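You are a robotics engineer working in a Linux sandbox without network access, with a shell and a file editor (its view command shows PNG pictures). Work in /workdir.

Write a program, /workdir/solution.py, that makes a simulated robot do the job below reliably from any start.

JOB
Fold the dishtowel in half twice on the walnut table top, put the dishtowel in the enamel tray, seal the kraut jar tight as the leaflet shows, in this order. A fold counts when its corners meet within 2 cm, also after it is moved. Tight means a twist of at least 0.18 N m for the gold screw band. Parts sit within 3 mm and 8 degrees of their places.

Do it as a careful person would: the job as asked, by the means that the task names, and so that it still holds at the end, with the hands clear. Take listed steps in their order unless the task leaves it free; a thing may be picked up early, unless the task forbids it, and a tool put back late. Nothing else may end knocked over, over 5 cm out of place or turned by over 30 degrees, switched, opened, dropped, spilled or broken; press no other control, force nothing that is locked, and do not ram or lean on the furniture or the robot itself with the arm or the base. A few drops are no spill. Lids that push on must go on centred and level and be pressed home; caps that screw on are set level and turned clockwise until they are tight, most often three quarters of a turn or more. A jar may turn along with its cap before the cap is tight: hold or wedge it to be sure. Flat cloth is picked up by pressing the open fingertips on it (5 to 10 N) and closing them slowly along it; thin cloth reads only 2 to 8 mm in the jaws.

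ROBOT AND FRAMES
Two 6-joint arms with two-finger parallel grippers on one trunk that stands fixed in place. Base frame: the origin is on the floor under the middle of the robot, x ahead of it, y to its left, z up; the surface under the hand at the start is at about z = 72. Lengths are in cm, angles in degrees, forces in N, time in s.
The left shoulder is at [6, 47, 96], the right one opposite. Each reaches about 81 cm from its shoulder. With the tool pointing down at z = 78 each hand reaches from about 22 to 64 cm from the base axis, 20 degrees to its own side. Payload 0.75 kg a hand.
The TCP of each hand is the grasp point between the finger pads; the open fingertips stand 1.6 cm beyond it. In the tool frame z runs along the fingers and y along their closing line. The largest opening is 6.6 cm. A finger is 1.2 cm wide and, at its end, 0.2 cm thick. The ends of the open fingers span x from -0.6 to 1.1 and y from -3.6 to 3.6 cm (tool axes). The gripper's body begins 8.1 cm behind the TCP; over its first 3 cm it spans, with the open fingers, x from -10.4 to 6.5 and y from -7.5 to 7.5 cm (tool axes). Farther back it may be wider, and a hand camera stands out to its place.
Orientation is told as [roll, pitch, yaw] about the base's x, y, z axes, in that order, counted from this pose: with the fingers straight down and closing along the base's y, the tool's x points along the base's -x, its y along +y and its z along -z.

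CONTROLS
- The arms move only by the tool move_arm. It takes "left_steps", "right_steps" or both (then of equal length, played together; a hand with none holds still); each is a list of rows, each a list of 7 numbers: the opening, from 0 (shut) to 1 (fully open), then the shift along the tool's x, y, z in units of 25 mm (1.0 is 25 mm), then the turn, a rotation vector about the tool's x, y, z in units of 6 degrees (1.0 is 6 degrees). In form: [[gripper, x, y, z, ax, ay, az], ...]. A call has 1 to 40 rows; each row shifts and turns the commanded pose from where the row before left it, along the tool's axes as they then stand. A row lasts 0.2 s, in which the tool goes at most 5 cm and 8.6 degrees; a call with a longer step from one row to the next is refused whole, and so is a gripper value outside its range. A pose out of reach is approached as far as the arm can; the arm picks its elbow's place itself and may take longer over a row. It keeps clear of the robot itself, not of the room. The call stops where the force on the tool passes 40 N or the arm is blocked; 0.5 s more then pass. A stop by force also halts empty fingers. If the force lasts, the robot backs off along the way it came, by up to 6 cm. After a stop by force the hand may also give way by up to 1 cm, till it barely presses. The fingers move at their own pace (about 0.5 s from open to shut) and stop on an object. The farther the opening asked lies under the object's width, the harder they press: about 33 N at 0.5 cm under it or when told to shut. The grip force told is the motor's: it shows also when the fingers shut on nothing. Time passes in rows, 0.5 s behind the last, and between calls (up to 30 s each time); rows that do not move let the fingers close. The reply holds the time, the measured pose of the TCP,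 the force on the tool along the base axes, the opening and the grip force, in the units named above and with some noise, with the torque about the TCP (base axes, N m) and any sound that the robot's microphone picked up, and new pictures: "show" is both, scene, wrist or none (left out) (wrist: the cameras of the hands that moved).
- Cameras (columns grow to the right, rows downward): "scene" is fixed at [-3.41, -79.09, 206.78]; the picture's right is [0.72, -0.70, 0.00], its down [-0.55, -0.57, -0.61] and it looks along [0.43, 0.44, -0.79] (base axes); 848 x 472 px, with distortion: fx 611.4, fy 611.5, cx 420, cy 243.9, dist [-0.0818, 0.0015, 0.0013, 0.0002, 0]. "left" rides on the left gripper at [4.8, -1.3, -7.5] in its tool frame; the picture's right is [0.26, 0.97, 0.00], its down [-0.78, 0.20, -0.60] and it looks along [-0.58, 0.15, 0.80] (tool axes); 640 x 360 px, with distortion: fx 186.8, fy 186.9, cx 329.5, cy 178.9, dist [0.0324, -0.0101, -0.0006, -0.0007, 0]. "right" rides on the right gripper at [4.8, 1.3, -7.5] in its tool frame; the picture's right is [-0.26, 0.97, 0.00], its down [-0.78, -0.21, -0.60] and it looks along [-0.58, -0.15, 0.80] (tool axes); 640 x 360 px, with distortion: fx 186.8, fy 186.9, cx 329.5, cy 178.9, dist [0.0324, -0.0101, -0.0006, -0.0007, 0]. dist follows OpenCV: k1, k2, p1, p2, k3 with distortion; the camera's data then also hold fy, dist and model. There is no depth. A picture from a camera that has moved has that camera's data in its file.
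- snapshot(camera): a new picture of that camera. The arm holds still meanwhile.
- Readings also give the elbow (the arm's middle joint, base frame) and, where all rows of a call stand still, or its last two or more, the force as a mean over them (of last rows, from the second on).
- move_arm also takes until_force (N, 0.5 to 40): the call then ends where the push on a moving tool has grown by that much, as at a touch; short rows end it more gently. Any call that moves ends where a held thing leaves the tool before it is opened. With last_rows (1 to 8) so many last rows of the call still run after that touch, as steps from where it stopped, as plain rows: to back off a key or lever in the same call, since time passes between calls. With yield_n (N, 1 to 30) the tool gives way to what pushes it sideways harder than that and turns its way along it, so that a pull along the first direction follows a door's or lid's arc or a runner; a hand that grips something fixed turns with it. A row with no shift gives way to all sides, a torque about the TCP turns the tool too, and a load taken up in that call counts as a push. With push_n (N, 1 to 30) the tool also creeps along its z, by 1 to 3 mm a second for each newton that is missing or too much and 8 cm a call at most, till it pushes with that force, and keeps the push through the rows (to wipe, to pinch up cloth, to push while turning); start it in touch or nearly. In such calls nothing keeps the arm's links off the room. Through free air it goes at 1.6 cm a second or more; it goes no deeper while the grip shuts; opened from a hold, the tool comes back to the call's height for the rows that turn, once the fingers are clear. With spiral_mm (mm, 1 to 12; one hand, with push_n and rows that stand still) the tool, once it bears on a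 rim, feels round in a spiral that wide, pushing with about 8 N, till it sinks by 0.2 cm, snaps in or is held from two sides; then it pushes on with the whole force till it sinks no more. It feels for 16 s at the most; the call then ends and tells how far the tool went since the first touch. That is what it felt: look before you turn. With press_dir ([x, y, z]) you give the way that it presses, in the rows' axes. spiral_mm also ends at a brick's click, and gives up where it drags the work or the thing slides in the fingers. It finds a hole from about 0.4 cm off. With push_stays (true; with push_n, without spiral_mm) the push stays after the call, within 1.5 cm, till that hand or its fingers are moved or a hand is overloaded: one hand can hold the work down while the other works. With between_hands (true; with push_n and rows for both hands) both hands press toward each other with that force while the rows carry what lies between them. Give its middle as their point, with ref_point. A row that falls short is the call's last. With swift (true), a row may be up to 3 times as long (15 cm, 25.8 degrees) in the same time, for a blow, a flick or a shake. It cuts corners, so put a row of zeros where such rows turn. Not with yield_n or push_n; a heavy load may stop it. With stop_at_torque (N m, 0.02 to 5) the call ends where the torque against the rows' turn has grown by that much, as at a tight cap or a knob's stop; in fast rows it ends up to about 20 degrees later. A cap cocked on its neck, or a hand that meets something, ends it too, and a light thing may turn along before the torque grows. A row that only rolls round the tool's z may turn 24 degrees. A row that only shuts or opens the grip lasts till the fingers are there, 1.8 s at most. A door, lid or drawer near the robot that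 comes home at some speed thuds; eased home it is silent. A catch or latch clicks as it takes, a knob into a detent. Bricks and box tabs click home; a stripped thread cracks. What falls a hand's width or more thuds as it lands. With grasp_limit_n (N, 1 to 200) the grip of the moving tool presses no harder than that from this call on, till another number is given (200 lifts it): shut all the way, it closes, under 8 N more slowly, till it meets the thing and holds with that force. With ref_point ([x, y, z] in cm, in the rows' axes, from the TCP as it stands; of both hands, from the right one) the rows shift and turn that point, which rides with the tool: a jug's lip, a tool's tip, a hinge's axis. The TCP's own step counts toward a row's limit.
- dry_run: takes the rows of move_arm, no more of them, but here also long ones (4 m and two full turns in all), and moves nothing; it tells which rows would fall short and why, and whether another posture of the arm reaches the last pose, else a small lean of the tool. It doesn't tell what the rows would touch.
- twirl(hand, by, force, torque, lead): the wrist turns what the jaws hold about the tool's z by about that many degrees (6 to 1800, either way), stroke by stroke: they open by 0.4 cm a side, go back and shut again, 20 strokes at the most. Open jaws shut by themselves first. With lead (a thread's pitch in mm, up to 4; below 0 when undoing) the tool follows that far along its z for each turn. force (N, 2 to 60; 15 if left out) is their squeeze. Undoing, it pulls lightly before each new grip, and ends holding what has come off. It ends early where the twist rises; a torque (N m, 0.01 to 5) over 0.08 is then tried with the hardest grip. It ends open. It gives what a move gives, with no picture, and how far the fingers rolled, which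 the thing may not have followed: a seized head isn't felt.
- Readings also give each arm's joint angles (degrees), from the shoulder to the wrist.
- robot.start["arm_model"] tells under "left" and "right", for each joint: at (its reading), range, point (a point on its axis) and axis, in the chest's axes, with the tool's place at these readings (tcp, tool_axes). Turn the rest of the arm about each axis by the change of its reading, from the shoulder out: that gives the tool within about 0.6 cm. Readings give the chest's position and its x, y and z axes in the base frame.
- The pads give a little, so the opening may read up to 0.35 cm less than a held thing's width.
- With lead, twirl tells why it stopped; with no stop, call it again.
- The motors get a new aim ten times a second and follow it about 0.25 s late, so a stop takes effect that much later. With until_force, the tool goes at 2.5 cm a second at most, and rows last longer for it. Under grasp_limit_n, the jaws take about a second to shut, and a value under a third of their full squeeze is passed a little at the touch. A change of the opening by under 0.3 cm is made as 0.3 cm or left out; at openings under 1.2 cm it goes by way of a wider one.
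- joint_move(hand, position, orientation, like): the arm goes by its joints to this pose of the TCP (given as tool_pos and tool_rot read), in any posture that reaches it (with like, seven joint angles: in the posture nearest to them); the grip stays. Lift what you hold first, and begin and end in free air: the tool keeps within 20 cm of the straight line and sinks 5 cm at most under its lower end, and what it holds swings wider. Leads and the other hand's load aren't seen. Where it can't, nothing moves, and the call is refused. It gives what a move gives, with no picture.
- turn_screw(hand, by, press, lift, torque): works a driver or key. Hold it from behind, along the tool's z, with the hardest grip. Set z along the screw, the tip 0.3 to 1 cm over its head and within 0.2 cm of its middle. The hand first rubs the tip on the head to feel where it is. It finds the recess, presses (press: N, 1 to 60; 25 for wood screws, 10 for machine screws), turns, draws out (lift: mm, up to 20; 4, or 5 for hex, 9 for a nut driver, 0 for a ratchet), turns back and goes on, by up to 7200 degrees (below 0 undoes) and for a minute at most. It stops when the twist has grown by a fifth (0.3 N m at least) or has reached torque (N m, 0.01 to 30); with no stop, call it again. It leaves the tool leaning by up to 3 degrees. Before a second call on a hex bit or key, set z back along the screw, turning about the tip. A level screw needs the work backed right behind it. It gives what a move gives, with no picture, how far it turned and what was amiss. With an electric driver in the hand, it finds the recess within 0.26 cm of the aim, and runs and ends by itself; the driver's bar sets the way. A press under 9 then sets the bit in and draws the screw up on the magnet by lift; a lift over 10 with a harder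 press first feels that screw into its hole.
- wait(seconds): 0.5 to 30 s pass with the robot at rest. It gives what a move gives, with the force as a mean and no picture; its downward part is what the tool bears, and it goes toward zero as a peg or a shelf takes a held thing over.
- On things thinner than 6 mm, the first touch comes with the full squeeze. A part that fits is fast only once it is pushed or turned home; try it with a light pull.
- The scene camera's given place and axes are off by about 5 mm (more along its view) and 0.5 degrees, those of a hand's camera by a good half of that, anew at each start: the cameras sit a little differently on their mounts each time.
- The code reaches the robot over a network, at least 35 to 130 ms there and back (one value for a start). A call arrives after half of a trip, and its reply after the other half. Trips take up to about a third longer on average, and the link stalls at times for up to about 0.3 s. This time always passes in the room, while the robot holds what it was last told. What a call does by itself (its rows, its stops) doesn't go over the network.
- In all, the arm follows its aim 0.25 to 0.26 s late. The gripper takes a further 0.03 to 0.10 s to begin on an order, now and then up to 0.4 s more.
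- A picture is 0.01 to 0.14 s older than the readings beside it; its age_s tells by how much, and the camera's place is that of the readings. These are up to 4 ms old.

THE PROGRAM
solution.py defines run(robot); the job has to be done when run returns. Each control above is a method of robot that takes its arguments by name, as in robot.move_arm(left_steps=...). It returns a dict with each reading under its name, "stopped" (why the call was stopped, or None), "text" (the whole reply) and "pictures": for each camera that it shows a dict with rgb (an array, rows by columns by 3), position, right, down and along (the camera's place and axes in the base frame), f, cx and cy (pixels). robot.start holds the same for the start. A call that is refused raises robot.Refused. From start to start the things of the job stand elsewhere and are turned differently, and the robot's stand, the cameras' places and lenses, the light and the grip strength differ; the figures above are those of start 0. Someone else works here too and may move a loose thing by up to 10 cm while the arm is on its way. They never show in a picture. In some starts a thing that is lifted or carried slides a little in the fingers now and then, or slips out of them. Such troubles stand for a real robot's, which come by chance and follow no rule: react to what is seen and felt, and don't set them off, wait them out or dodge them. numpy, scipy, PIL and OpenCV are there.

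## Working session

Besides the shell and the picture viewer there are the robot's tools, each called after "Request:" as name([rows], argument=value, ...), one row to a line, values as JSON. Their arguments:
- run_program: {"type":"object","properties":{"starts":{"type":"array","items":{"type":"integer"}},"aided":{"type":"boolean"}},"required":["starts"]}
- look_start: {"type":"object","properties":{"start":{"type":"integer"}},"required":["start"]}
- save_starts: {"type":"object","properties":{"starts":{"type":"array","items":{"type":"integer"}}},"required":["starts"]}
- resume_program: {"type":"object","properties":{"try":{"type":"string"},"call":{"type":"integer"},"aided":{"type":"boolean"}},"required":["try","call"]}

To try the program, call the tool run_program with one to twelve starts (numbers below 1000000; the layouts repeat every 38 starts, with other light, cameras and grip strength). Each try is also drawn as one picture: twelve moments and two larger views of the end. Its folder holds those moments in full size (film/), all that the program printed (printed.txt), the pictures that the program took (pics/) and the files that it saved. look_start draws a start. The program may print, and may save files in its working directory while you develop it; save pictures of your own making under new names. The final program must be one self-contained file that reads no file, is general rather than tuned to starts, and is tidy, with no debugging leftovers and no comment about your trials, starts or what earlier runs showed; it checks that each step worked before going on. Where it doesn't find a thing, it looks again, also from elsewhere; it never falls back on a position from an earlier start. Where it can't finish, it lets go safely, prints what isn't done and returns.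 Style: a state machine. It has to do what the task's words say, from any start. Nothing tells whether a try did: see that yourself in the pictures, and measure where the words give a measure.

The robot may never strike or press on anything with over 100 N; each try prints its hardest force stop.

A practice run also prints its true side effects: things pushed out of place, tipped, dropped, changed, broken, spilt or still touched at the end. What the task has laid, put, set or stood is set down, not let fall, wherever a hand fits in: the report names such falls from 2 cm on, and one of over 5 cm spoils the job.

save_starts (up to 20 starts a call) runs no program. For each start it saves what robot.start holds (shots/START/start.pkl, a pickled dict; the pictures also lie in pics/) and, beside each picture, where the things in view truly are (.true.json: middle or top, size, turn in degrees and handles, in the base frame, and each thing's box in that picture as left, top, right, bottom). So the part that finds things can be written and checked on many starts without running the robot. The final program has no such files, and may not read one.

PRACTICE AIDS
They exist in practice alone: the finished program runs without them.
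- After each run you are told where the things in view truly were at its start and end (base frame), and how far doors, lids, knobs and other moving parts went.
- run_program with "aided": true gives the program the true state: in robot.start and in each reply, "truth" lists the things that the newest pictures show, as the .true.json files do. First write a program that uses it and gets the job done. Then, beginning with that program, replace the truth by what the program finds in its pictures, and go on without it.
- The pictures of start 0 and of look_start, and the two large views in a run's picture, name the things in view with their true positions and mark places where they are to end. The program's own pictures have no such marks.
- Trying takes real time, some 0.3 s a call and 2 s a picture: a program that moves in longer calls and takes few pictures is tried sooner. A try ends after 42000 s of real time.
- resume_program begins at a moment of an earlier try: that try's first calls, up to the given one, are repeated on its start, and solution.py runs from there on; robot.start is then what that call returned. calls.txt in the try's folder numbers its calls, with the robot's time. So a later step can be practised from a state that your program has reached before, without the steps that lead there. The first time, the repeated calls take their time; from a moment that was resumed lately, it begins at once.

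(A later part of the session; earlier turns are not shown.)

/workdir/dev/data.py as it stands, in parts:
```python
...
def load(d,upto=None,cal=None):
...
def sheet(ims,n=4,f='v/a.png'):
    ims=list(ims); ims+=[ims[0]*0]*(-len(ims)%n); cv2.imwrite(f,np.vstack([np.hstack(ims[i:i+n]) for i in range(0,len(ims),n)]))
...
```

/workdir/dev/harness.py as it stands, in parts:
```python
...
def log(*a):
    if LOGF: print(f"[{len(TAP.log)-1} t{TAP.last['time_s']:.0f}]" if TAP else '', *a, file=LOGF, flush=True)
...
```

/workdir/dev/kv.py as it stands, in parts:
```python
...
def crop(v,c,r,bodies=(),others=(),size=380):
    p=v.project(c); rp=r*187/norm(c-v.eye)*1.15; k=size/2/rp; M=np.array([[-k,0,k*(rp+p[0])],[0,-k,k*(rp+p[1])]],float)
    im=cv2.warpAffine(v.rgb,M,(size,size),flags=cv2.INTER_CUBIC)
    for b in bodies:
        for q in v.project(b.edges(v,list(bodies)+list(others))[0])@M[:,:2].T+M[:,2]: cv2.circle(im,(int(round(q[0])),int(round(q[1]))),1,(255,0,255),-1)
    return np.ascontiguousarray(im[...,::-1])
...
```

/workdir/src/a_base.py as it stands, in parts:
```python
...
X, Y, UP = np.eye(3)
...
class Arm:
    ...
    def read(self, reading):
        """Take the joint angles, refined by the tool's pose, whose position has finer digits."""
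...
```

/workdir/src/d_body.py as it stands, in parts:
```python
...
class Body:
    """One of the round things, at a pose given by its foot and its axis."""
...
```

Request:
run_program(starts=[0,3,4,5,6,10], aided=true)

```text
start 0: the program ran to its end; ended at 80 s after 32 calls; force stops 1, the hardest at 40 N; side effects: kraut glass is still touched; picture: runs/022_start0/film.png
truly, at the start (base frame, cm): dishtowel middle [50.9, -5.1, 72.1], its own corners [[35.7, 15.8, 72.1], [35.7, -24.4, 72.1], [65.5, -25.4, 72.1], [65.4, 14.9, 72.1]], 100% lying open; walnut table top top [64.0, -3.0, 72.0], turned -90.0 degrees; enamel tray top [62.4, -41.7, 72.4], turned -114.0 degrees; kraut jar middle [67.7, 20.4, 77.7], turned 87.0 degrees; stoneware pickle weight middle [48.4, 36.5, 73.0], turned -60.0 degrees; orange jar gasket middle [68.4, 36.6, 74.4], turned -96.0 degrees; white airlock lid middle [50.7, 22.9, 73.0], turned -70.0 degrees; black rubber bung middle [50.1, 29.0, 72.9], turned 98.0 degrees; clear airlock chamber middle [40.1, 34.4, 74.5], turned 155.0 degrees; green airlock bell middle [57.9, 23.4, 73.5], turned -62.0 degrees; gold screw band middle [53.5, 51.2, 72.9], turned 62.0 degrees; red airlock cap middle [41.9, 31.6, 72.8], turned -80.0 degrees
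truly, at the end (base frame, cm): dishtowel middle [49.4, -43.4, 73.7], its own corners [[34.4, -27.1, 72.1], [44.8, -54.7, 72.3], [45.3, -45.9, 74.4], [60.9, -25.5, 74.4]], 58% lying open; walnut table top top [64.0, -3.0, 72.0], turned -90.0 degrees; enamel tray top [62.4, -41.7, 72.4], turned -114.0 degrees; kraut jar middle [67.9, 20.5, 77.8], turned 87.0 degrees; stoneware pickle weight middle [48.4, 36.5, 73.0], turned -60.0 degrees; orange jar gasket middle [68.4, 36.6, 74.4], turned -96.0 degrees; white airlock lid middle [50.7, 22.9, 73.0], turned -70.0 degrees; black rubber bung middle [50.1, 29.0, 72.9], turned 98.0 degrees; clear airlock chamber middle [40.1, 34.4, 74.5], turned 155.0 degrees; green airlock bell middle [57.9, 23.4, 73.5], turned -62.0 degrees; gold screw band middle [53.5, 51.2, 72.9], turned 62.0 degrees; red airlock cap middle [41.9, 31.6, 72.8], turned -80.0 degrees; airlock parts board middle [62.5, 37.3, 73.5], turned -96.0 degrees; kraut jar leaflet middle [85.0, 5.3, 85.3], turned -86.0 degrees; enamel tray middle [62.4, -41.7, 73.2], turned -114.0 degrees
 File "solution.py", line 634, in move
    raise Trouble("a move was cut short: " + self.stopped)
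<run_path>.Trouble: a move was cut short: stopped in row 2 (left hand): the force on the tool passed its limit at 40 N (the readings are from after the stop); the commanded pose is now the measured one

start 3: the program ran to its end; ended at 86 s after 31 calls; force stops 0; side effects: none; picture: runs/022_start3/film.png
truly, at the start (base frame, cm): dishtowel middle [45.9, -0.1, 72.1], its own corners [[30.7, 20.8, 72.1], [30.7, -19.4, 72.1], [60.5, -20.4, 72.1], [60.4, 19.9, 72.1]], 100% lying open; walnut table top top [59.0, 2.0, 72.0], turned -90.0 degrees; enamel tray top [50.7, -34.0, 72.4], turned -96.0 degrees; kraut jar middle [51.0, 30.5, 77.7], turned 166.0 degrees; stoneware pickle weight middle [61.9, 26.5, 73.0], turned 3.0 degrees; orange jar gasket middle [57.7, 45.5, 74.4], turned -96.0 degrees; white airlock lid middle [37.8, 30.6, 73.0], turned 128.0 degrees; black rubber bung middle [65.6, 43.7, 72.9], turned 84.0 degrees; clear airlock chamber middle [51.9, 51.9, 74.5], turned 129.0 degrees; green airlock bell middle [69.7, 31.0, 73.5], turned -70.0 degrees; gold screw band middle [33.9, 46.8, 72.9], turned -153.0 degrees; red airlock cap middle [29.0, 31.0, 72.8], turned -39.0 degrees; airlock parts board middle [51.7, 46.2, 73.5], turned -96.0 degrees; enamel tray middle [50.7, -34.0, 73.2], turned -96.0 degrees
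truly, at the end (base frame, cm): dishtowel middle [48.7, -33.4, 73.6], its own corners [[30.9, -19.1, 72.1], [46.9, -44.2, 72.7], [46.8, -39.2, 72.5], [60.0, -14.8, 72.1]], 65% lying open; walnut table top top [59.0, 2.0, 72.0], turned -90.0 degrees; enamel tray top [50.7, -34.0, 72.4], turned -96.0 degrees; kraut jar middle [52.0, 28.2, 77.7], turned 177.0 degrees; stoneware pickle weight middle [61.9, 26.5, 73.0], turned 3.0 degrees; orange jar gasket middle [57.7, 45.5, 74.4], turned -96.0 degrees; white airlock lid middle [37.8, 30.6, 73.0], turned 128.0 degrees; black rubber bung middle [65.6, 43.7, 72.9], turned 84.0 degrees; clear airlock chamber middle [51.9, 51.9, 74.5], turned 129.0 degrees; green airlock bell middle [69.7, 31.0, 73.5], turned -70.0 degrees; gold screw band middle [33.9, 46.8, 72.9], turned -153.0 degrees; red airlock cap middle [29.0, 31.0, 72.8], turned -39.0 degrees; airlock parts board middle [51.7, 46.2, 73.5], turned -96.0 degrees; enamel tray middle [50.7, -34.0, 73.2], turned -96.0 degrees; kraut jar leaflet middle [77.6, 4.2, 85.3], turned -92.0 degrees
~~~~~~~~^^^^^^^^^^^^^^^^^^^^^^^^^^^^^^^^^^^^^^^^^^^^^^^
  File "solution.py", line 634, in move
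    raise Trouble("a move was cut short: " + self.stopped)
<run_path>.Trouble: a move was cut short: stopped in row 7 (left hand): the held thing left the tool; the commanded pose is now the measured one

start 4: the program ran to its end; ended at 477 s after 230 calls; force stops 0; side effects: none; picture: runs/022_start4/film.png
truly, at the start (base frame, cm): dishtowel middle [45.9, -0.1, 72.1], its own corners [[30.7, 20.8, 72.1], [30.7, -19.4, 72.1], [60.5, -20.4, 72.1], [60.4, 19.9, 72.1]], 100% lying open; walnut table top top [59.0, 2.0, 72.0], turned -90.0 degrees; enamel tray top [53.2, -38.2, 72.4], turned -89.0 degrees; kraut jar middle [56.6, 25.5, 77.7], turned -81.0 degrees; stoneware pickle weight middle [52.5, 33.8, 73.0], turned -3.0 degrees; orange jar gasket middle [54.8, 43.5, 74.4], turned -103.0 degrees; white airlock lid middle [45.5, 31.3, 73.0], turned -146.0 degrees; black rubber bung middle [62.1, 48.4, 72.9], turned -80.0 degrees; clear airlock chamber middle [25.9, 31.7, 74.5], turned 35.0 degrees; green airlock bell middle [66.7, 26.1, 73.5], turned 24.0 degrees; gold screw band middle [35.3, 25.6, 72.9], turned -27.0 degrees; red airlock cap middle [34.6, 40.8, 72.8], turned 49.0 degrees; airlock parts board middle [49.0, 44.8, 73.5], turned -103.0 degrees
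truly, at the end (base frame, cm): dishtowel middle [47.8, -37.7, 73.5], its own corners [[30.0, -22.2, 72.1], [46.8, -47.6, 72.5], [47.2, -42.4, 72.5], [59.5, -18.9, 72.1]], 70% lying open; walnut table top top [59.0, 2.0, 72.0], turned -90.0 degrees; enamel tray top [53.2, -38.2, 72.4], turned -89.0 degrees; kraut jar middle [41.2, 12.2, 77.7], turned -89.0 degrees; stoneware pickle weight middle [41.2, 12.3, 82.2], turned -25.0 degrees; white airlock lid middle [41.1, 12.3, 84.2], turned -158.0 degrees; black rubber bung middle [62.0, 48.6, 72.9], turned -71.0 degrees; clear airlock chamber middle [25.9, 31.7, 74.5], turned 35.0 degrees; green airlock bell middle [66.7, 26.1, 73.5], turned 24.0 degrees; gold screw band middle [41.2, 12.2, 83.6], turned 156.0 degrees; red airlock cap middle [34.6, 40.8, 72.8], turned 49.0 degrees; airlock parts board middle [48.9, 44.8, 73.5], turned -103.0 degrees; enamel tray middle [53.2, -38.2, 73.2], turned -89.0 degrees

start 5: the program ran to its end; ended at 500 s after 229 calls; force stops 0; side effects: none; picture: runs/022_start5/film.png
truly, at the start (base frame, cm): dishtowel middle [44.2, -0.2, 72.1], its own corners [[28.0, 20.0, 72.1], [29.8, -20.1, 72.1], [59.5, -19.8, 72.1], [57.7, 20.4, 72.1]], 100% lying open; walnut table top top [59.0, 2.0, 72.0], turned -90.0 degrees; kraut jar middle [52.9, 33.0, 77.7], turned -90.0 degrees; stoneware pickle weight middle [45.3, 54.7, 73.0], turned -55.0 degrees; orange jar gasket middle [56.5, 43.0, 74.4], turned -90.0 degrees; white airlock lid middle [66.5, 47.4, 73.0], turned -114.0 degrees; black rubber bung middle [51.9, 49.0, 72.9], turned -23.0 degrees; clear airlock chamber middle [37.5, 26.7, 74.5], turned 41.0 degrees; green airlock bell middle [72.1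, 30.7, 73.5], turned 37.0 degrees; gold screw band middle [28.6, 36.0, 72.9], turned 167.0 degrees; red airlock cap middle [40.9, 24.5, 72.8], turned 122.0 degrees; airlock parts board middle [50.5, 43.0, 73.5], turned -90.0 degrees; kraut jar leaflet middle [75.6, -0.2, 85.3], turned -83.0 degrees
truly, at the end (base frame, cm): dishtowel middle [48.5, -37.7, 73.6], its own corners [[29.8, -23.3, 72.1], [43.5, -45.5, 73.2], [49.8, -43.4, 72.5], [59.0, -18.5, 72.1]], 69% lying open; walnut table top top [59.0, 2.0, 72.0], turned -90.0 degrees; enamel tray top [56.0, -38.0, 72.4], turned -95.0 degrees; kraut jar middle [38.4, 11.1, 77.7], turned -104.0 degrees; stoneware pickle weight middle [38.3, 11.1, 82.2], turned -118.0 degrees; white airlock lid middle [38.4, 11.1, 84.1], turned 81.0 degrees; black rubber bung middle [51.9, 48.9, 72.9], turned -21.0 degrees; clear airlock chamber middle [37.5, 26.7, 74.5], turned 41.0 degrees; green airlock bell middle [72.1, 30.7, 73.5], turned 37.0 degrees; gold screw band middle [38.4, 11.1, 83.6], turned -43.0 degrees; red airlock cap middle [40.9, 24.5, 72.8], turned 122.0 degrees; airlock parts board middle [50.5, 43.0, 73.5], turned -90.0 degrees; enamel tray middle [56.0, -38.0, 73.2], turned -95.0 degrees

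start 6: the program ran to its end; ended at 91 s after 32 calls; force stops 1, the hardest at 40 N; side effects: kraut glass is still touched; picture: runs/022_start6/film.png
truly, at the start (base frame, cm): dishtowel middle [46.9, -5.9, 72.1], its own corners [[30.7, 14.3, 72.1], [32.5, -25.8, 72.1], [62.2, -25.6, 72.1], [60.4, 14.6, 72.1]], 100% lying open; walnut table top top [59.0, -3.0, 72.0], turned -90.0 degrees; enamel tray top [43.9, -43.5, 72.4], turned -79.0 degrees; kraut jar middle [60.3, 21.4, 77.7], turned -77.0 degrees; stoneware pickle weight middle [38.5, 21.3, 73.0], turned -180.0 degrees; orange jar gasket middle [56.0, 38.3, 74.4], turned -87.0 degrees; white airlock lid middle [49.0, 20.5, 73.0], turned -34.0 degrees; black rubber bung middle [44.9, 28.9, 72.9], turned 150.0 degrees; clear airlock chamber middle [33.4, 28.0, 74.5], turned -162.0 degrees; green airlock bell middle [51.1, 46.0, 73.5], turned 124.0 degrees; gold screw band middle [31.7, 35.8, 72.9], turned 151.0 degrees; red airlock cap middle [64.4, 34.2, 72.8], turned 137.0 degrees; airlock parts board middle [50.0, 38.0, 73.5], turned -87.0 degrees
truly, at the end (base frame, cm): dishtowel middle [43.4, -45.2, 74.0], its own corners [[29.1, -30.7, 72.1], [35.2, -53.8, 72.6], [46.7, -45.7, 72.5], [53.9, -28.0, 73.0]], 53% lying open; walnut table top top [59.0, -3.0, 72.0], turned -90.0 degrees; kraut jar middle [59.2, 20.2, 77.8], turned -77.0 degrees; stoneware pickle weight middle [38.5, 21.3, 73.0], turned -180.0 degrees; orange jar gasket middle [56.0, 38.3, 74.4], turned -87.0 degrees; white airlock lid middle [49.0, 20.5, 73.0], turned -34.0 degrees; black rubber bung middle [44.9, 28.9, 72.9], turned 150.0 degrees; clear airlock chamber middle [33.4, 28.0, 74.5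], turned -162.0 degrees; green airlock bell middle [51.1, 46.0, 73.5], turned 124.0 degrees; gold screw band middle [31.7, 35.8, 72.9], turned 151.0 degrees; red airlock cap middle [64.4, 34.2, 72.8], turned 137.0 degrees; kraut jar leaflet middle [79.4, 10.6, 85.3], turned -89.0 degrees; airlock parts board middle [50.0, 38.0, 73.5], turned -87.0 degrees; enamel tray middle [43.9, -43.5, 73.2], turned -79.0 degrees
 File "solution.py", line 634, in move
    raise Trouble("a move was cut short: " + self.stopped)
<run_path>.Trouble: a move was cut short: stopped in row 4 (left hand): the force on the tool passed its limit at 40 N (the readings are from after the stop); the commanded pose is now the measured one

start 10: the program ran to its end; ended at 475 s after 233 calls; force stops 0; side effects: none; picture: runs/022_start10/film.png
truly, at the start (base frame, cm): dishtowel middle [45.9, -10.1, 72.1], its own corners [[30.7, 10.8, 72.1], [30.7, -29.4, 72.1], [60.5, -30.4, 72.1], [60.4, 9.9, 72.1]], 100% lying open; walnut table top top [59.0, -8.0, 72.0], turned -90.0 degrees; enamel tray top [50.4, -49.0, 72.4], turned -66.0 degrees; kraut jar middle [44.1, 16.7, 77.7], turned -30.0 degrees; stoneware pickle weight middle [53.8, 22.5, 73.0], turned 139.0 degrees; orange jar gasket middle [59.9, 33.3, 74.4], turned -89.0 degrees; white airlock lid middle [26.7, 32.0, 73.0], turned 91.0 degrees; black rubber bung middle [58.6, 40.2, 72.9], turned 90.0 degrees; clear airlock chamber middle [39.6, 26.2, 74.5], turned -128.0 degrees; green airlock bell middle [62.0, 44.8, 73.5], turned 84.0 degrees; gold screw band middle [31.3, 17.8, 72.9], turned 173.0 degrees; red airlock cap middle [35.8, 36.4, 72.8], turned -174.0 degrees; airlock parts board middle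 [53.9, 33.2, 73.5], turned -89.0 degrees
truly, at the end (base frame, cm): dishtowel middle [48.5, -52.5, 74.0], its own corners [[37.1, -38.9, 72.1], [40.2, -56.8, 72.5], [49.2, -49.1, 72.5], [55.7, -35.1, 73.6]], 46% lying open; enamel tray top [50.4, -49.0, 72.4], turned -66.0 degrees; kraut jar middle [44.5, 14.4, 77.7], turned -38.0 degrees; stoneware pickle weight middle [44.6, 14.3, 82.2], turned 128.0 degrees; white airlock lid middle [44.6, 14.3, 84.1], turned 94.0 degrees; black rubber bung middle [58.6, 40.5, 72.9], turned 93.0 degrees; clear airlock chamber middle [39.6, 26.2, 74.5], turned -128.0 degrees; green airlock bell middle [62.0, 44.8, 73.5], turned 84.0 degrees; gold screw band middle [44.5, 14.4, 83.6], turned 22.0 degrees; red airlock cap middle [35.8, 36.4, 72.8], turned -174.0 degrees; airlock parts board middle [53.9, 33.2, 73.5], turned -89.0 degrees
```

```bash
cd /workdir; for s in 0 3 6; do echo == $s; sed -n '11,$p' runs/022_start$s/log.txt | grep -v -e '^ ' | cut -c1-170; done; echo == 4; sed -n '11,$p' runs/022_start4/log.txt | cut -c1-150
```

```text
== 0
[19 t63] route [67.77 20.69 72.33] [40.33 13.33 73.2 ] 30
[20 t66] low look jar [67.7 20.5 77.6] lean 0 m0.54 err [-0.05  0.12 -0.11] T0
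[29 t76] at grasp 0.11 [ 5.89  0.01 10.41] [ 5.1 -3.8 -2. ]
[30 t78] gripped 5.05
[30 t78] jar lifts 0.7000000000000028
[31 t79] jar up [ 0.26 -0.18 -0.  ]
[32 t80]    STOP stopped in row 2 (left hand): the force on the tool passed its limit at 40 N (the readings are from after the stop); the commanded pose is now the mea
[32 t80] Traceback (most recent call last):
<run_path>.Trouble: a move was cut short: stopped in row 2 (left hand): the force on the tool passed its limit at 40 N (the readings are from after the stop); the command

== 3
[19 t69] route [50.92 30.89 72.2 ] [40.33 16.33 73.2 ] 17
[20 t71] low look jar [50.9 30.9 77.4] lean 0 m0.83 err [-0.07  0.37 -0.26] T0
[28 t81] at grasp 0.04 [-0.02  0.01 11.8 ] [ 3.4 -0.7  0. ]
[29 t82] gripped 5.07
[29 t82] jar lifts 0.7000000000000028
[30 t83] jar up [ 0.15 -0.07  0.08]
[31 t86]    STOP stopped in row 7 (left hand): the held thing left the tool; the commanded pose is now the measured one
[31 t86] Traceback (most recent call last):
<run_path>.Trouble: a move was cut short: stopped in row 7 (left hand): the held thing left the tool; the commanded pose is now the measured one

== 6
[19 t70] route [60.71 20.97 72.44] [36.33  8.33 73.2 ] 28
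[20 t76] low look jar [60.5 21.  77.8] lean 0 m0.80 err [ 0.24 -0.44  0.08] T0
[29 t88] at grasp 0.16 [-2.75 -0.05 11.57] [-2.5  1.1 -2. ]
[30 t89] gripped 5.0
[30 t89] jar lifts 0.7000000000000028
[31 t90] jar up [ 0.18 -0.13 -0.02]
[32 t91]    STOP stopped in row 4 (left hand): the force on the tool passed its limit at 40 N (the readings are from after the stop); the commanded pose is now the mea
[32 t91] Traceback (most recent call last):
<run_path>.Trouble: a move was cut short: stopped in row 4 (left hand): the force on the tool passed its limit at 40 N (the readings are from after the stop); the command

== 4
[19 t70] route [56.74 25.74 72.5 ] [41.33 12.33 73.2 ] 18
[20 t73] low look jar [56.6 25.6 77.9] lean 0 m0.72 err [0.04 0.11 0.15] T0
[24 t78] at grasp 0.05 [ 0.05  0.03 11.83] [ 2.4 -1.3  0.2]
[25 t80] gripped 5.05
[25 t80] jar lifts 0.7000000000000028
[26 t81] jar up [ 0.08 -0.05 -0.07]
[27 t85] jar there [ 0.15  0.09 -0.09] 5.05
[33 t102] stack jar [41.2 12.5 77.8] lean 0 m0.82 err [0.01 0.04 0.09] T0 [0. 0. 0.]
[33 t102] ===== weight
[36 t111] inspected weight [52.6 33.9 73.1] lean 0 m0.81 err [0.1  0.1  0.07] T0
[37 t114] low look weight [53.  34.8 73.1] lean 0 m-0.08 err [ 4.8  -2.    0.07] T0
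[37 t114] TROUBLE the weight is no longer there
[40 t120] inspected weight [48.2 36.9 73.1] lean 0 m0.86 err [0.04 0.05 0.14] T0
[41 t124] low look weight [48.3 36.9 73.1] lean 0 m0.76 err [0.05 0.09 0.1 ] T0
[50 t135] at grasp 0.06 [-0.01 -0.06  2.57] [-3.6  1.7 -0.3]
[51 t136] gripped 0.89
[52 t138] load [-0.    0.03  2.6 ] [ 0.  0. -1.] merit 0.37 w 0.89 weight [48.2 36.9 74.7] lean 0 m0.37 err [0.1  0.14 0.05] T0
[57 t144] side [ 0.06 -0.02  0.08] 0.65
[57 t144] load [0.03 0.06 2.53] [ 0.  0. -1.] merit 0.42 w 0.89 weight [41.3 12.6 85.2] lean 0 m0.42 err [ 0.12  0.18 -0.01] T0
[59 t147] over [0.03 0.11 0.33] [-3.3  3.1 -2.2] [-0.1  0. ] z11.8 T0
[60 t149] down [ 0.03  0.12 -0.4 ] [ 6.09 -5.99  2.41] [-0.1  0. ] z11.1 T1
[61 t151] seat [0.07 0.05 0.02] [ 10.26 -10.14   5.48] [ 0.  -0.1] z9.2 T0
[62 t152] eased [0.07 0.04 0.03] [ 6.5 -7.4 -5.4] [ 0.  -0.1] z9.2 T0
[67 t168] stack jar [41.2 12.5 77.8] lean 0 m0.79 err [0.02 0.05 0.1 ] T0 [0. 0. 0.]
[68 t168] side [ 0.09 -0.03  0.09] 0.62
[68 t168] seated [-0.41 -0.   -0.41] weight [40.8 12.5 81.8] lean 0 m0.00 err [-0.39  0.12 -0.36] T0 [ 0.  -0.1] z9.2 T0
[68 t168] ===== gasket
[71 t178] inspected gasket [54.9 43.6 74.4] lean 0 m1.11 err [ 0.08  0.06 -0.02] T0
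[72 t181] low look gasket [54.9 43.6 74.4] lean 0 m1.10 err [ 0.11  0.1  -0.03] T0
[80 t190] at grasp 0.05 [0.03 0.03 1.61] [ 4.6 -0.1 -1.8]
[81 t192] gripped 5.0
[82 t193] load [0.05 0.03 1.53] [ 0.02 -0.   -1.  ] merit 0.94 w 5.0 gasket [55.  43.6 76.2] lean 1 m0.94 err [0.08 0.07 0.01] T0
[87 t201] side [ 0.05 -0.02  0.17] 0.58
[87 t201] load [0.14 0.03 1.33] [-0.03  0.   -1.  ] merit 0.77 w 5.0 gasket [41.2 12.5 84.7] lean 3 m0.77 err [-0.    0.13  0.09] T1
[92 t208] over [-0.1  0.   0.3] [-2.1  3.6 -1.8] [-0.1 -0.1] z11.6 T2
[93 t209] down [-0.07 -0.09  0.08] [-1.31  0.3   5.34] [-0.1 -0.2] z11.4 T2
[94 t212] stir 0.20 [-0.07 -0.08  0.07] [ 3.  -3.   5.9] [-0.1 -0.2] z11.4 T2
[95 t215] stir 0.31 [-0.23 -0.09  0.07] [ 6.1 -5.9  9.1] [-0.2 -0.2] z11.5 T0
[96 t218] stir 0.39 [-0.03 -0.18  0.11] [ 5.1 -6.   4. ] [ 0.  -0.3] z11.5 T1
[97 t220] stir 0.45 [-0.13  0.14  0.09] [-1.5  1.   3.1] [-0.1  0.1] z11.5 T0
[98 t223] stir 0.51 [-0.17  0.04  0.08] [0.1 0.5 3.7] [-0.1  0. ] z11.5 T0
[99 t226] stir 0.56 [0.12 0.04 0.14] [ 1.2 -0.5  2.7] [ 0.1 -0.1] z11.5 T1
[100 t229] stir 0.61 [-0.11  0.12  0.07] [ 5.9 -5.9  4.9] [-0.1  0. ] z11.5 T1
[101 t232] stir 0.65 [-0.19 -0.08  0.12] [-4.2  4.2  1.2] [-0.2 -0.2] z11.5 T1
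[102 t234] stir 0.69 [0.01 0.24 0.09] [-2.9  3.4  2.3] [0.  0.1] z11.5 T0
[103 t237] stir 0.73 [-0.28  0.05  0.16] [-0.1 -1.   4. ] [-0.3  0. ] z11.6 T0
[104 t240] stir 0.77 [-0.05 -0.01  0.12] [-1.9  2.2  2.2] [-0.1  0. ] z11.5 T1
[105 t243] stir 0.80 [-0.1   0.28  0.09] [-4.5  5.4  3.3] [-0.3  0.4] z11.5 T0
[105 t243] NOT IN
[106 t244] seat [0.04 0.19 0.35] [ 1.13 -0.71 17.23] [-0.2  0.3] z11.5 T1
[107 t245] eased [0.01 0.18 0.38] [-12.6  12.4   3.7] [-0.2  0.3] z11.5 T0
[112 t261] stack gasket [41.3 12.7 83.5] lean 0 m1.08 err [ 0.06  0.08 -0.12] T7 [-0.04 -0.04 11.23]
[112 t261] stack jar [41.3 12.6 77.8] lean 0 m0.42 err [-0.09  0.45  0.12] T0 [0. 0. 0.]
[113 t261] side [-0.17  0.03  0.25] 0.55
[113 t261] seated [-0.07  0.06  0.07] gasket [41.2 12.7 83.5] lean 2 m0.90 err [ 0.03  0.08 -0.07] T7 [-0.2  0.4] z11.0 T7
[113 t261] ===== lid
[116 t270] inspected lid [45.5 31.3 73.2] lean 0 m0.73 err [-0.04  0.04  0.22] T0
[117 t273] low look lid [45.4 31.3 73.2] lean 0 m0.68 err [-0.06  0.04  0.19] T0
[121 t278] at grasp 0.05 [ 0.   -0.05  2.68] [-0.8  0.6 -0.8]
[122 t280] gripped 2.3
[123 t281] load [-0.05  0.04  2.76] [ 0.01  0.   -1.  ] merit 0.58 w 2.3 lid [45.7 31.3 75. ] lean 1 m0.58 err [-0.03  0.12  0.06] T1
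[128 t288] side [-0.15  0.02  0.24] 0.44
[128 t288] load [-0.04  0.03  2.76] [ 0.01  0.   -1.  ] merit 0.42 w 2.3 lid [41.2 12.5 85.2] lean 0 m0.42 err [-0.03  0.12  0.  ] T1
[133 t294] over [ 0.18 -0.03  0.26] [-3.7  3.7 -2.3] [0.1 0.3] z11.7 T1
[134 t296] down [ 0.19 -0.09 -0.08] [-0.83  0.55  4.33] [0.1 0.2] z11.4 T1
[135 t298] stir 0.20 [ 0.17 -0.13 -0.16] [ 3.3 -1.9  4.4] [0.1 0.2] z11.4 T1
[136 t301] stir 0.31 [ 0.04 -0.13 -0.15] [ 0.2 -1.1  2.9] [0.  0.2] z11.4 T1
[137 t304] stir 0.39 [ 0.19 -0.3  -0.19] [ 2.7 -3.1  2. ] [0.1 0. ] z11.2 T4
[138 t307] stir 0.45 [ 0.05 -0.13 -0.19] [-1.5  0.3  3.1] [0.  0.1] z11.3 T4
[139 t310] stir 0.51 [ 0.07 -0.18 -0.23] [ 5.9 -5.4  5.2] [0.1 0. ] z11.2 T5
[140 t311] seat [-0.01 -0.17  0.08] [-0.12 -0.61  6.45] [0. 0.] z11.1 T5
[141 t312] eased [ 0.03 -0.21  0.25] [-6.5  7.4  0.3] [0. 0.] z11.3 T4
[146 t329] stack jar [41.4 12.3 77.8] lean 0 m0.68 err [0.04 0.04 0.13] T0 [0. 0. 0.]
[146 t329] stack lid [41.4 12.4 84.2] lean 0 m0.58 err [0.02 0.08 0.03] T3 [-0.02  0.02 11.15]
[147 t329] side [ 0.08 -0.02 -0.03] 0.5
[147 t329] seated [0.03 0.09 0.09] lid [41.4 12.4 84.3] lean 2 m0.56 err [0.03 0.1  0.07] T3 [0. 0.] z11.0 T3
[147 t329] ===== band
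[150 t338] inspected band [35.4 25.7 73. ] lean 0 m1.06 err [0.08 0.13 0.09] T0
[151 t341] low look band [35.5 25.7 72.9] lean 0 m0.98 err [ 0.16  0.14 -0.01] T0
[155 t346] at grasp 0.05 [0.04 0.02 2.12] [-0.7  0.8  0. ]
[156 t347] gripped 5.68
[157 t349] load [ 0.11 -0.    2.04] [-0.02 -0.   -1.  ] merit 0.75 w 5.68 band [35.3 25.9 74.5] lean 1 m0.75 err [ 0.05  0.07 -0.04] T1
[162 t357] side [ 0.07 -0.01 -0.02] 0.46
[162 t357] load [ 0.1  -0.04  2.05] [-0.02 -0.   -1.  ] merit 0.68 w 5.68 band [41.5 12.4 85.8] lean 0 m0.68 err [ 0.01  0.12 -0.03] T1
[163 t359] over [-0.04  0.11  0.29] [-4.8  3.9 -2.6] [0.  0.1] z12.4 T1
[164 t361] down [ 0.    0.04 -0.36] [ 5.06 -4.37  1.82] [0. 0.] z11.7 T1
[165 t363] seat [-0.03  0.1   0.23] [ 6.29 -6.61 12.42] [0.1 0. ] z11.0 T0
[167 t366] screw 0 -0.29 [0.28 0.22 0.08] -0.82 [ 11.6 -10.1   9.2] 76.0 -87.0
[168 t368] screw 1 -0.33 [0.22 0.58 0.14] -1.02 [ 12.7 -11.6   7.9] 57.0 -87.0
[169 t370] screw 2 -0.33 [-0.17 -0.1   0.04] -1.02 [ 4.6 -2.3  4.2] 37.0 -87.0
[170 t371] screw 3 -0.35 [0.47 0.33 0.01] -0.78 [ 13.1 -13.    8.6] 16.0 -87.0
[171 t373] screw 4 -0.37 [ 0.16  0.14 -0.01] -1.03 [ 10.4 -12.4   6.5] -3.0 -87.0
[172 t375] screw 5 -0.39 [0.27 0.18 0.04] -1.02 [ 11.7 -13.1   7.7] -23.0 -88.0
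[173 t377] screw 6 -0.43 [0.29 0.13 0.04] -1.05 [ 11.2 -12.   10.9] -43.0 -89.0
[174 t378] screw 7 -0.5 [-0.21 -0.33  0.04] -1.03 [-9.1  5.4 16.8] -63.0 -89.0
[175 t380] screw 8 -0.53 [-0.06 -0.1   0.13] -0.9 [-7.4  2.9 18.2] -84.0 -89.0
[176 t382] screw 9 -0.54 [-0.12 -0.47  0.04] -1.03 [-9.8  7.  16.2] -104.0 -89.0
[177 t384] screw 10 -0.59 [-0.18 -0.3   0.04] -1.13 [-11.4   7.8  17.3] -123.0 -89.0
[178 t385] screw 11 -0.62 [-0.29 -0.33  0.1 ] -1.27 [-11.6   8.8  17.2] -143.0 -89.0
[179 t387] screw 12 -0.7 [-0.29 -0.3   0.1 ] -0.94 [-11.9   9.6  16.5] -164.0 -89.0
[180 t389] screw 13 -0.75 [-0.19 -0.22  0.11] -0.94 [-12.4  11.1  18.1] 177.0 -89.0
[181 t390] screw 14 -0.79 [-0.21 -0.25  0.14] -0.87 [-13.6  10.4  16.9] 157.0 -89.0
[183 t393] eased [-0.3   0.01 -0.27] [ 14.  -11.5  -4.7] [0. 0.] z10.7 T0
[188 t407] stack jar [41.2 12.3 77.8] lean 0 m0.63 err [-0.02  0.11  0.14] T0 [0. 0. 0.]
[188 t407] stack band [41.2 12.3 83.6] lean 0 m0.94 err [-0.02  0.1   0.05] T0 [-0.   -0.03 10.6 ]
[189 t407] side [ 0.04 -0.01  0.04] 0.34
[189 t407] seated [ 0.09 -0.01 -0.05] band [41.2 12.3 83.6] lean 1 m0.82 err [0.04 0.11 0.03] T0 [0. 0.] z10.7 T0
[189 t407] ===== bung
[192 t418] inspected bung [62.2 48.5 73. ] lean 0 m0.75 err [0.06 0.06 0.13] T0
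[193 t421] low look bung [62.2 48.5 73. ] lean 0 m0.79 err [0.06 0.08 0.11] T0
[199 t428] at grasp 0.23 [0.05 0.02 2.97] [14.7  0.5 -2.3]
[200 t430] gripped 1.23
[203 t434] TROUBLE the bung is not in the fingers
[206 t440] inspected bung [62.1 48.5 73. ] lean 0 m0.78 err [0.06 0.07 0.13] T0
[207 t443] low look bung [62.  48.5 73. ] lean 0 m0.76 err [0.04 0.08 0.11] T0
[213 t451] at grasp 0.09 [-0.02  0.03  2.83] [-3.7 -0.4 -1.7]
[214 t452] gripped 1.25
[217 t456] TROUBLE the bung is not in the fingers
[220 t463] inspected bung [62.  48.5 73. ] lean 0 m0.76 err [0.04 0.04 0.14] T0
[221 t466] low look bung [62.  48.6 73. ] lean 0 m0.76 err [0.04 0.07 0.12] T0
[226 t472] at grasp 0.02 [0.   0.02 2.76] [-12.4  -0.3  -0.3]
[227 t474] gripped 1.23
[230 t477] TROUBLE the bung is not in the fingers
```

```bash
cd /workdir; python - <<'E'
import pickle,numpy as np
np.set_printoptions(precision=2,suppress=True,linewidth=200)
for s,cs in ((0,(30,31,32)),(3,(30,31)),(6,(31,32)),(4,(26,27))):
    L=pickle.load(open(f'runs/022_start{s}/log.pkl','rb'))
    for c in cs:
        n,k,r,_=L[c]; j=[t for t in r['truth'] if t['name']=='kraut jar']
        print(s,c,r['left_tool_pos'],r['left_tool_rot'],r['left_wrist_force'],r['left_joint angles'],r['left_gripper_width'],j and (j[0]['centre'],j[0]['tilt'],j[0]['foot_top_z']))
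    print(np.array(k['left_steps'])[:8]*[1,2.5,2.5,2.5,6,6,6]); print([l for l in r['text'].split('\n') if 'left_' not in l and 'right_' not in l and 'chest' not in l][:3])
E
for s in 5 10; do echo == $s; sed -n '/===== gasket/,$p' runs/022_start$s/log.txt | grep -v -e stack -e side -e inspected -e 'low look' -e 'at grasp' -e ' load' -e 'screw [1-9] ' | cut -c1-330 | head -48; done
```

```text
0 30 [67.15, 19.06, 84.0] [7.2, -32.1, -16.4] [-0.9, -0.2, 0.9] [28.5, 55.9, 0.0, 47.8, -18.4, 47.7, 23.1] 5.05 ([67.7, 20.4, 77.8], 0, [72.0, 83.5])
0 31 [67.46, 18.93, 84.74] [7.0, -32.8, -16.0] [24.0, -13.3, -13.9] [28.6, 55.9, 0.0, 46.6, -18.4, 48.2, 23.3] 5.05 ([68.1, 20.3, 78.5], 1, [72.6, 84.3])
0 32 [67.34, 19.13, 84.13] [6.8, -32.5, -15.8] [-6.1, 4.7, -4.4] [28.4, 55.8, 0.0, 47.8, -18.4, 47.3, 23.5] 5.05 ([67.9, 20.5, 77.9], 1, [72.0, 83.7])
[[ 0.    0.39  0.59  0.22 -0.25  0.18 -0.13]
 [ 0.    1.32 -0.99 -0.88  0.61  0.01  0.58]
 [ 0.    0.63 -1.08 -0.52  0.27 -0.03  0.04]
 [ 0.    0.63 -1.08 -0.52  0.26 -0.03  0.03]
 [ 0.    0.63 -1.08 -0.52  0.26 -0.02  0.02]
 [ 0.    0.63 -1.08 -0.52  0.25 -0.02  0.01]
 [ 0.    1.43 -1.52 -1.04  0.48  0.05  0.08]
 [ 0.    1.61 -0.88 -1.04  0.46  0.14  0.14]]
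['time_s: 79.6', "left joints allow a turn about the tool's z of: [190.0, -150.0]", 'stops so far: 1, the hardest at 40 N']
3 30 [51.19, 30.55, 84.4] [-1.8, 0.3, 6.0] [0.1, 0.4, -15.0] [19.3, 32.7, 0.0, 84.4, 2.0, 62.4, 24.3] 5.07 ([51.2, 30.5, 78.5], 0, [72.8, 84.3])
3 31 [48.96, 24.43, 86.29] [-3.3, -2.1, 6.1] [4.6, -2.0, -0.2] [27.0, 30.1, 0.0, 85.2, 1.8, 61.3, 32.2] 0.0 ([52.0, 28.2, 77.7], 0, [72.0, 83.5])
[[ 0.    0.27  0.25  0.37 -0.21  0.27 -0.1 ]
 [ 0.    0.35 -0.97  1.76 -0.89  2.01  0.13]
 [ 0.    0.57 -1.98  0.06  0.06  0.1   0.01]
 [ 0.    0.8  -1.07 -1.72  1.11 -1.82  0.03]
 [ 0.    0.96 -0.91  0.06  0.05  0.12 -0.02]
 [ 0.    0.79 -0.93  0.04  0.05  0.11 -0.02]
 [ 0.    0.79 -0.93  0.04  0.05  0.11 -0.01]
 [ 0.    0.96 -0.91  0.05  0.05  0.12 -0.02]]
['time_s: 85.6', "left joints allow a turn about the tool's z of: [200.0, -140.0]", 'stopped in row 7 (left hand): the held thing left the tool; the commanded pose is now the measured one']
6 31 [60.41, 21.38, 84.41] [-0.4, 14.1, 113.6] [0.9, -1.2, -14.5] [22.1, 51.3, 0.0, 50.9, 10.3, 67.6, 132.6] 5.0 ([60.5, 21.1, 78.4], 1, [72.6, 84.2])
6 32 [59.12, 20.33, 83.73] [-0.2, 13.3, 113.8] [-24.3, 10.5, -3.9] [23.7, 50.2, 0.0, 54.1, 9.7, 65.9, 134.2] 5.0 ([59.2, 20.1, 77.8], 0, [72.0, 83.5])
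[[ 0.   -0.03  0.48  0.63 -0.54 -0.71  0.09]
 [ 0.    0.9   2.07  0.09  0.02  0.15  0.  ]
 [ 0.    0.63  1.02  0.16 -0.04  0.04 -0.01]
 [ 0.    0.63  1.02  0.16 -0.04  0.04 -0.01]
 [ 0.    0.56  1.17  0.15 -0.05  0.04 -0.01]
 [ 0.    0.56  1.17  0.14 -0.05  0.04 -0.01]
 [ 0.    0.49  1.33  0.13 -0.06  0.03 -0.01]
 [ 0.    0.5   1.33  0.13 -0.06  0.04 -0.01]]
['time_s: 91.3', "left joints allow a turn about the tool's z of: [310.0, -40.0]", 'stops so far: 1, the hardest at 40 N']
4 26 [56.72, 25.54, 84.35] [-0.2, 0.1, -0.4] [-1.7, 0.4, -14.9] [22.9, 47.3, 0.0, 57.6, 0.2, 75.2, 22.4] 5.05 ([56.6, 25.5, 78.3], 0, [72.6, 84.1])
4 27 [41.48, 12.4, 84.33] [0.2, -0.3, -0.3] [16.8, -15.0, -9.8] [44.4, 35.6, 0.0, 79.3, -0.3, 65.1, 44.2] 5.05 ([41.4, 12.4, 78.4], 1, [72.6, 84.2])
[[ 0.    0.31  0.58  0.35 -0.16  0.62 -0.3 ]
 [ 0.    1.67 -0.44  0.09  0.01  0.13  0.02]
 [ 0.    1.02 -0.84  0.04  0.05  0.08 -0.01]
 [ 0.    1.02 -0.84  0.04  0.05  0.08 -0.01]
 [ 0.    1.02 -1.01  0.03  0.06  0.08 -0.01]
 [ 0.    1.02 -1.01  0.03  0.06  0.08 -0.01]
 [ 0.    1.02 -1.01  0.03  0.06  0.08 -0.01]
 [ 0.    1.01 -1.01  0.03  0.06  0.08 -0.01]]
['time_s: 84.6', "left joints allow a turn about the tool's z of: [220.0, -130.0]"]
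== 5
[66 t164] ===== gasket
[76 t184] gripped 4.96
[87 t200] over [ 0.08 -0.11  0.35] [-5.9  6.7 -2.7] [ 0.  -0.2] z11.9 T1
[88 t201] down [ 0.11 -0.16 -0.06] [ 8.61 -9.73  8.58] [ 0.1 -0.2] z11.5 T0
[89 t219] ['time_s: 218.6', "left joints allow a turn about the tool's z of: [210.0, -140.0]", 'the left tool went since the first touch: [0.45, -0.3, -0.22]']
[89 t219] spiral [ 0.56 -0.52 -0.28] [ 0.84 -0.24 11.62] [ 0.4 -0.5] z11.2 T5
[90 t220] wait [ 0.56 -0.51 -0.29] [-7.73 10.06  7.24] [ 0.4 -0.5] z11.2 T5
[91 t222] seat [ 0.57 -0.52  0.01] [-0.56  3.46 11.09] [ 0.4 -0.5] z11.2 T5
[92 t223] eased [ 0.57 -0.52  0.01] [-1.   2.3  4.5] [ 0.4 -0.5] z11.2 T5
[98 t238] seated [ 0.37 -0.07  0.29] gasket [38.9 10.5 83.8] lean 2 m0.43 err [-0.63  0.54  0.33] T15 [ 0.5 -0.7] z10.6 T15
[98 t238] ===== lid
[112 t268] gripped 2.24
[123 t285] over [0.15 0.03 0.42] [ 6.4 -5.5  3.5] [0.1 0. ] z11.9 T1
[124 t287] down [ 0.2  -0.04  0.24] [ 8.83 -8.92 12.77] [ 0.1 -0.1] z11.6 T3
[125 t304] ['time_s: 303.6', "left joints allow a turn about the tool's z of: [210.0, -140.0]", 'the left tool went since the first touch: [0.22, -0.21, -0.27]']
[125 t304] spiral [ 0.42 -0.28 -0.02] [ 0.83 -1.27 11.9 ] [ 0.4 -0.2] z11.3 T8
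[126 t305] wait [ 0.39 -0.29 -0.04] [ 4.49 -5.12  8.9 ] [ 0.4 -0.2] z11.3 T7
[126 t305] NOT IN
[127 t307] seat [ 0.39 -0.3   0.34] [  9.39 -10.18  19.87] [ 0.4 -0.3] z11.3 T7
[128 t308] eased [ 0.35 -0.27  0.37] [-7.6  6.2  4. ] [ 0.3 -0.3] z11.3 T7
[134 t325] seated [ 0.25 -0.16  0.55] lid [38.7 10.4 84.8] lean 5 m0.53 err [-0.46  0.    0.11] T7 [ 0.3 -0.3] z11.3 T7
[134 t325] ===== band
[144 t346] gripped 5.72
[155 t362] over [-0.04 -0.09  0.4 ] [ 3.9 -4.6  1.8] [ 0.  -0.1] z12.2 T2
[156 t363] down [ 0.01 -0.07  0.17] [ 8.48 -8.09 11.18] [0. 0.] z11.4 T12
[157 t370] spiral [-0.04 -0.01 -1.11] [ 1.54 -0.2  10.48] [0. 0.] z11.0 T0
[158 t372] wait [-0.05 -0.   -1.11] [ 0.86 -0.97  1.73] [0. 0.] z11.0 T0
[159 t373] seat [-0.06  0.01  0.29] [ 9.21 -9.69  9.38] [0. 0.] z11.0 T0
[161 t377] screw 0 -0.27 [ 0.02 -0.25  0.02] -0.23 [-5.9  6.  15.5] -105.0 -91.0
[171 t393] screw 10 -0.52 [0.24 0.02 0.07] -0.4 [  7.7 -13.1   5.3] 55.0 -100.0
[172 t394] screw 11 -0.54 [0.18 0.14 0.13] -0.35 [ 5.3 -9.9  6.1] 35.0 -101.0
[173 t396] screw 12 -0.56 [0.2  0.08 0.07] -0.39 [  5.  -10.5   7.2] 15.0 -102.0
[174 t398] screw 13 -0.59 [-0.09 -0.29  0.03] -0.47 [-1.5 -0.9  4.8] -4.0 -102.0
[175 t399] screw 14 -0.59 [0.39 0.06 0.  ] -0.23 [ 5.4 -8.   8.6] -24.0 -103.0
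[176 t401] screw 15 -0.63 [-0.08 -0.24  0.01] -0.29 [-0.7 -2.4  6. ] -44.0 -104.0
[178 t404] eased [-0.45  0.36 -0.12] [ 12.8 -13.5  -8.6] [ 0.  -0.1] z10.7 T1
[184 t419] seated [0.04 0.04 0.01] band [38.  11.1 83.7] lean 1 m0.77 err [-0.39 -0.05  0.09] T0 [0. 0.] z10.7 T0
[184 t419] ===== bung
[196 t444] gripped 1.4
[199 t448] TROUBLE the bung is not in the fingers
[213 t472] gripped 1.4
[216 t476] TROUBLE the bung is not in the fingers
[226 t496] gripped 1.4
[229 t500] TROUBLE the bung is not in the fingers
== 10
[65 t155] ===== gasket
[79 t179] gripped 4.96
[90 t193] over [ 0.1  -0.19  0.46] [ 8.9 -8.6  0.7] [ 0.1 -0.2] z12.0 T1
[91 t195] down [ 0.15  0.01 -0.1 ] [ 5.21 -5.01  5.65] [0.1 0. ] z11.4 T2
[92 t212] ['time_s: 212.0', "left joints allow a turn about the tool's z of: [210.0, -130.0]", 'the left tool went since the first touch: [0.45, -0.18, -0.06]']
[92 t212] spiral [ 0.67 -0.17 -0.22] [ 0.2   1.13 11.83] [0.2 0. ] z11.2 T4
[93 t214] wait [ 0.66 -0.16 -0.23] [ 8.6  -2.9  14.36] [0.2 0. ] z11.2 T4
[94 t215] seat [ 0.61 -0.11  0.02] [ 4.42  0.75 19.15] [0.1 0. ] z11.2 T4
[95 t216] eased [ 0.6  -0.11  0.03] [-8.1 11.5 10.3] [0.1 0. ] z11.2 T4
[101 t232] seated [0.01 0.05 0.09] gasket [44.5 14.4 83.5] lean 2 m1.03 err [-0.21 -0.12 -0.02] T3 [0.  0.1] z11.2 T3
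[101 t232] ===== lid
[112 t253] gripped 2.26
[123 t268] over [-0.09  0.16  0.29] [-0.7  0.4 -1.4] [-0.1  0.1] z11.7 T1
[124 t269] down [ 0.22 -0.04 -0.06] [ 8.21 -7.46  6.35] [ 0.2 -0.1] z11.3 T2
[125 t286] ['time_s: 286.3', "left joints allow a turn about the tool's z of: [210.0, -130.0]", 'the left tool went since the first touch: [0.02, -0.1, -0.49]']
[125 t286] spiral [ 0.28 -0.14 -0.58] [-1.22  0.11 11.7 ] [0.1 0. ] z11.1 T1
[126 t288] wait [ 0.27 -0.15 -0.59] [ 5.43 -2.14 16.38] [0.1 0. ] z11.1 T1
[127 t289] seat [ 0.22 -0.14 -0.16] [13.78 -9.9   7.96] [0.1 0. ] z11.1 T1
[128 t290] eased [ 0.23 -0.14 -0.16] [-4.5  6.3  7.9] [0.1 0. ] z11.1 T1
[134 t307] seated [0.07 0.01 0.06] lid [44.6 14.1 84.1] lean 1 m0.51 err [-0.16 -0.08  0.04] T0 [0. 0.] z11.1 T0
[134 t307] ===== band
[147 t329] gripped 5.74
[158 t347] over [-0.02 -0.03  0.32] [ 2.7 -2.5 -1.8] [-0.1  0. ] z12.2 T1
[159 t348] down [ 0.02 -0.06 -0.46] [ 7.64 -5.25  3.61] [0. 0.] z11.5 T0
[160 t350] seat [ 0.08 -0.05  0.38] [ 7.   -7.53 15.33] [0. 0.] z11.0 T0
[162 t354] screw 0 -0.66 [0.16 0.17 0.11] -0.73 [-1.4  0.2 17.8] -37.0 -31.0
[172 t372] screw 10 -1.12 [0.24 0.09 0.07] -0.37 [ 10.6 -11.5   6.5] 122.0 -37.0
[173 t373] screw 11 -1.14 [-0.27 -0.07  0.09] -0.74 [ 2.9 -3.4  1.9] 102.0 -37.0
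[174 t375] screw 12 -1.17 [0.25 0.05 0.05] -0.4 [ 6.4 -6.3  4.2] 82.0 -38.0
[175 t377] screw 13 -1.21 [0.38 0.21 0.05] -0.53 [ 8.6 -9.1  7.2] 62.0 -38.0
[176 t378] screw 14 -1.24 [0.46 0.21 0.08] -0.44 [ 8.5 -8.9  6.8] 42.0 -38.0
[177 t380] screw 15 -1.28 [0.22 0.33 0.15] -1.05 [ 10.9 -10.4   7.6] 23.0 -38.0
[179 t383] eased [-0.21  0.14 -0.77] [ 11.1 -11.   -1.3] [0. 0.] z10.6 T0
[185 t398] seated [-0.01  0.02  0.03] band [44.3 14.2 83.6] lean 2 m0.83 err [-0.18 -0.15 -0.03] T0 [0. 0.] z10.6 T0
[185 t398] ===== bung
[196 t420] gripped 1.29
[199 t423] TROUBLE the bung is not in the fingers
[213 t445] gripped 1.26
[216 t449] TROUBLE the bung is not in the fingers
[230 t471] gripped 1.33
[233 t475] TROUBLE the bung is not in the fingers
```

```bash
cd /workdir; cat > dev/k2.py <<'E'
exec(open('/workdir/dev/kv.py').read().split("if __name__")[0])
arms,views,T=load('/workdir/runs/022_start4'); ims=[]
c=np.array([62.1,48.5,73.0]); b=Body('bung',c-UP*.95)
for v in views:
    if v.arm.name=='left' and 190<=v.call<=193: ims+=[crop(v,c,2.2,size=300),crop(v,c,2.2,[b],size=300)]
sheet(ims,6)
L=pickle.load(open('/workdir/runs/022_start4/log.pkl','rb'))
for i in (199,200,201): print([t for t in L[i][2]['truth'] if 'bung' in t['name']],L[i][2]['left_gripper_width'],L[i][2]['left_grip_force'],L[i][2]['left_tool_pos'])
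E
python dev/k2.py; ls runs/022_start4/pics | tail -12
```

```text
[{'name': 'black rubber bung', 'centre': [62.1, 48.4, 72.9], 'size': [2.2, 2.2, 1.9], 'yaw': -80.0, 'tilt': 0, 'foot_top_z': [72.0, 73.9]}] 3.59 0.1 [62.2, 48.47, 74.83]
[{'name': 'black rubber bung', 'centre': [62.0, 48.4, 73.0], 'size': [2.2, 2.2, 1.9], 'yaw': -79.0, 'tilt': 0, 'foot_top_z': [72.0, 73.9]}] 1.23 26.8 [62.15, 48.46, 74.83]
[{'name': 'black rubber bung', 'centre': [62.0, 48.4, 72.9], 'size': [2.2, 2.2, 1.9], 'yaw': -79.0, 'tilt': 0, 'foot_top_z': [72.0, 73.9]}] 3.44 0.1 [62.25, 48.45, 74.83]
242_left.json
242_left.png
243_left.json
243_left.png
244_left.json
244_left.png
257_left.json
257_left.png
258_left.json
258_left.png
259_left.json
259_left.png
```

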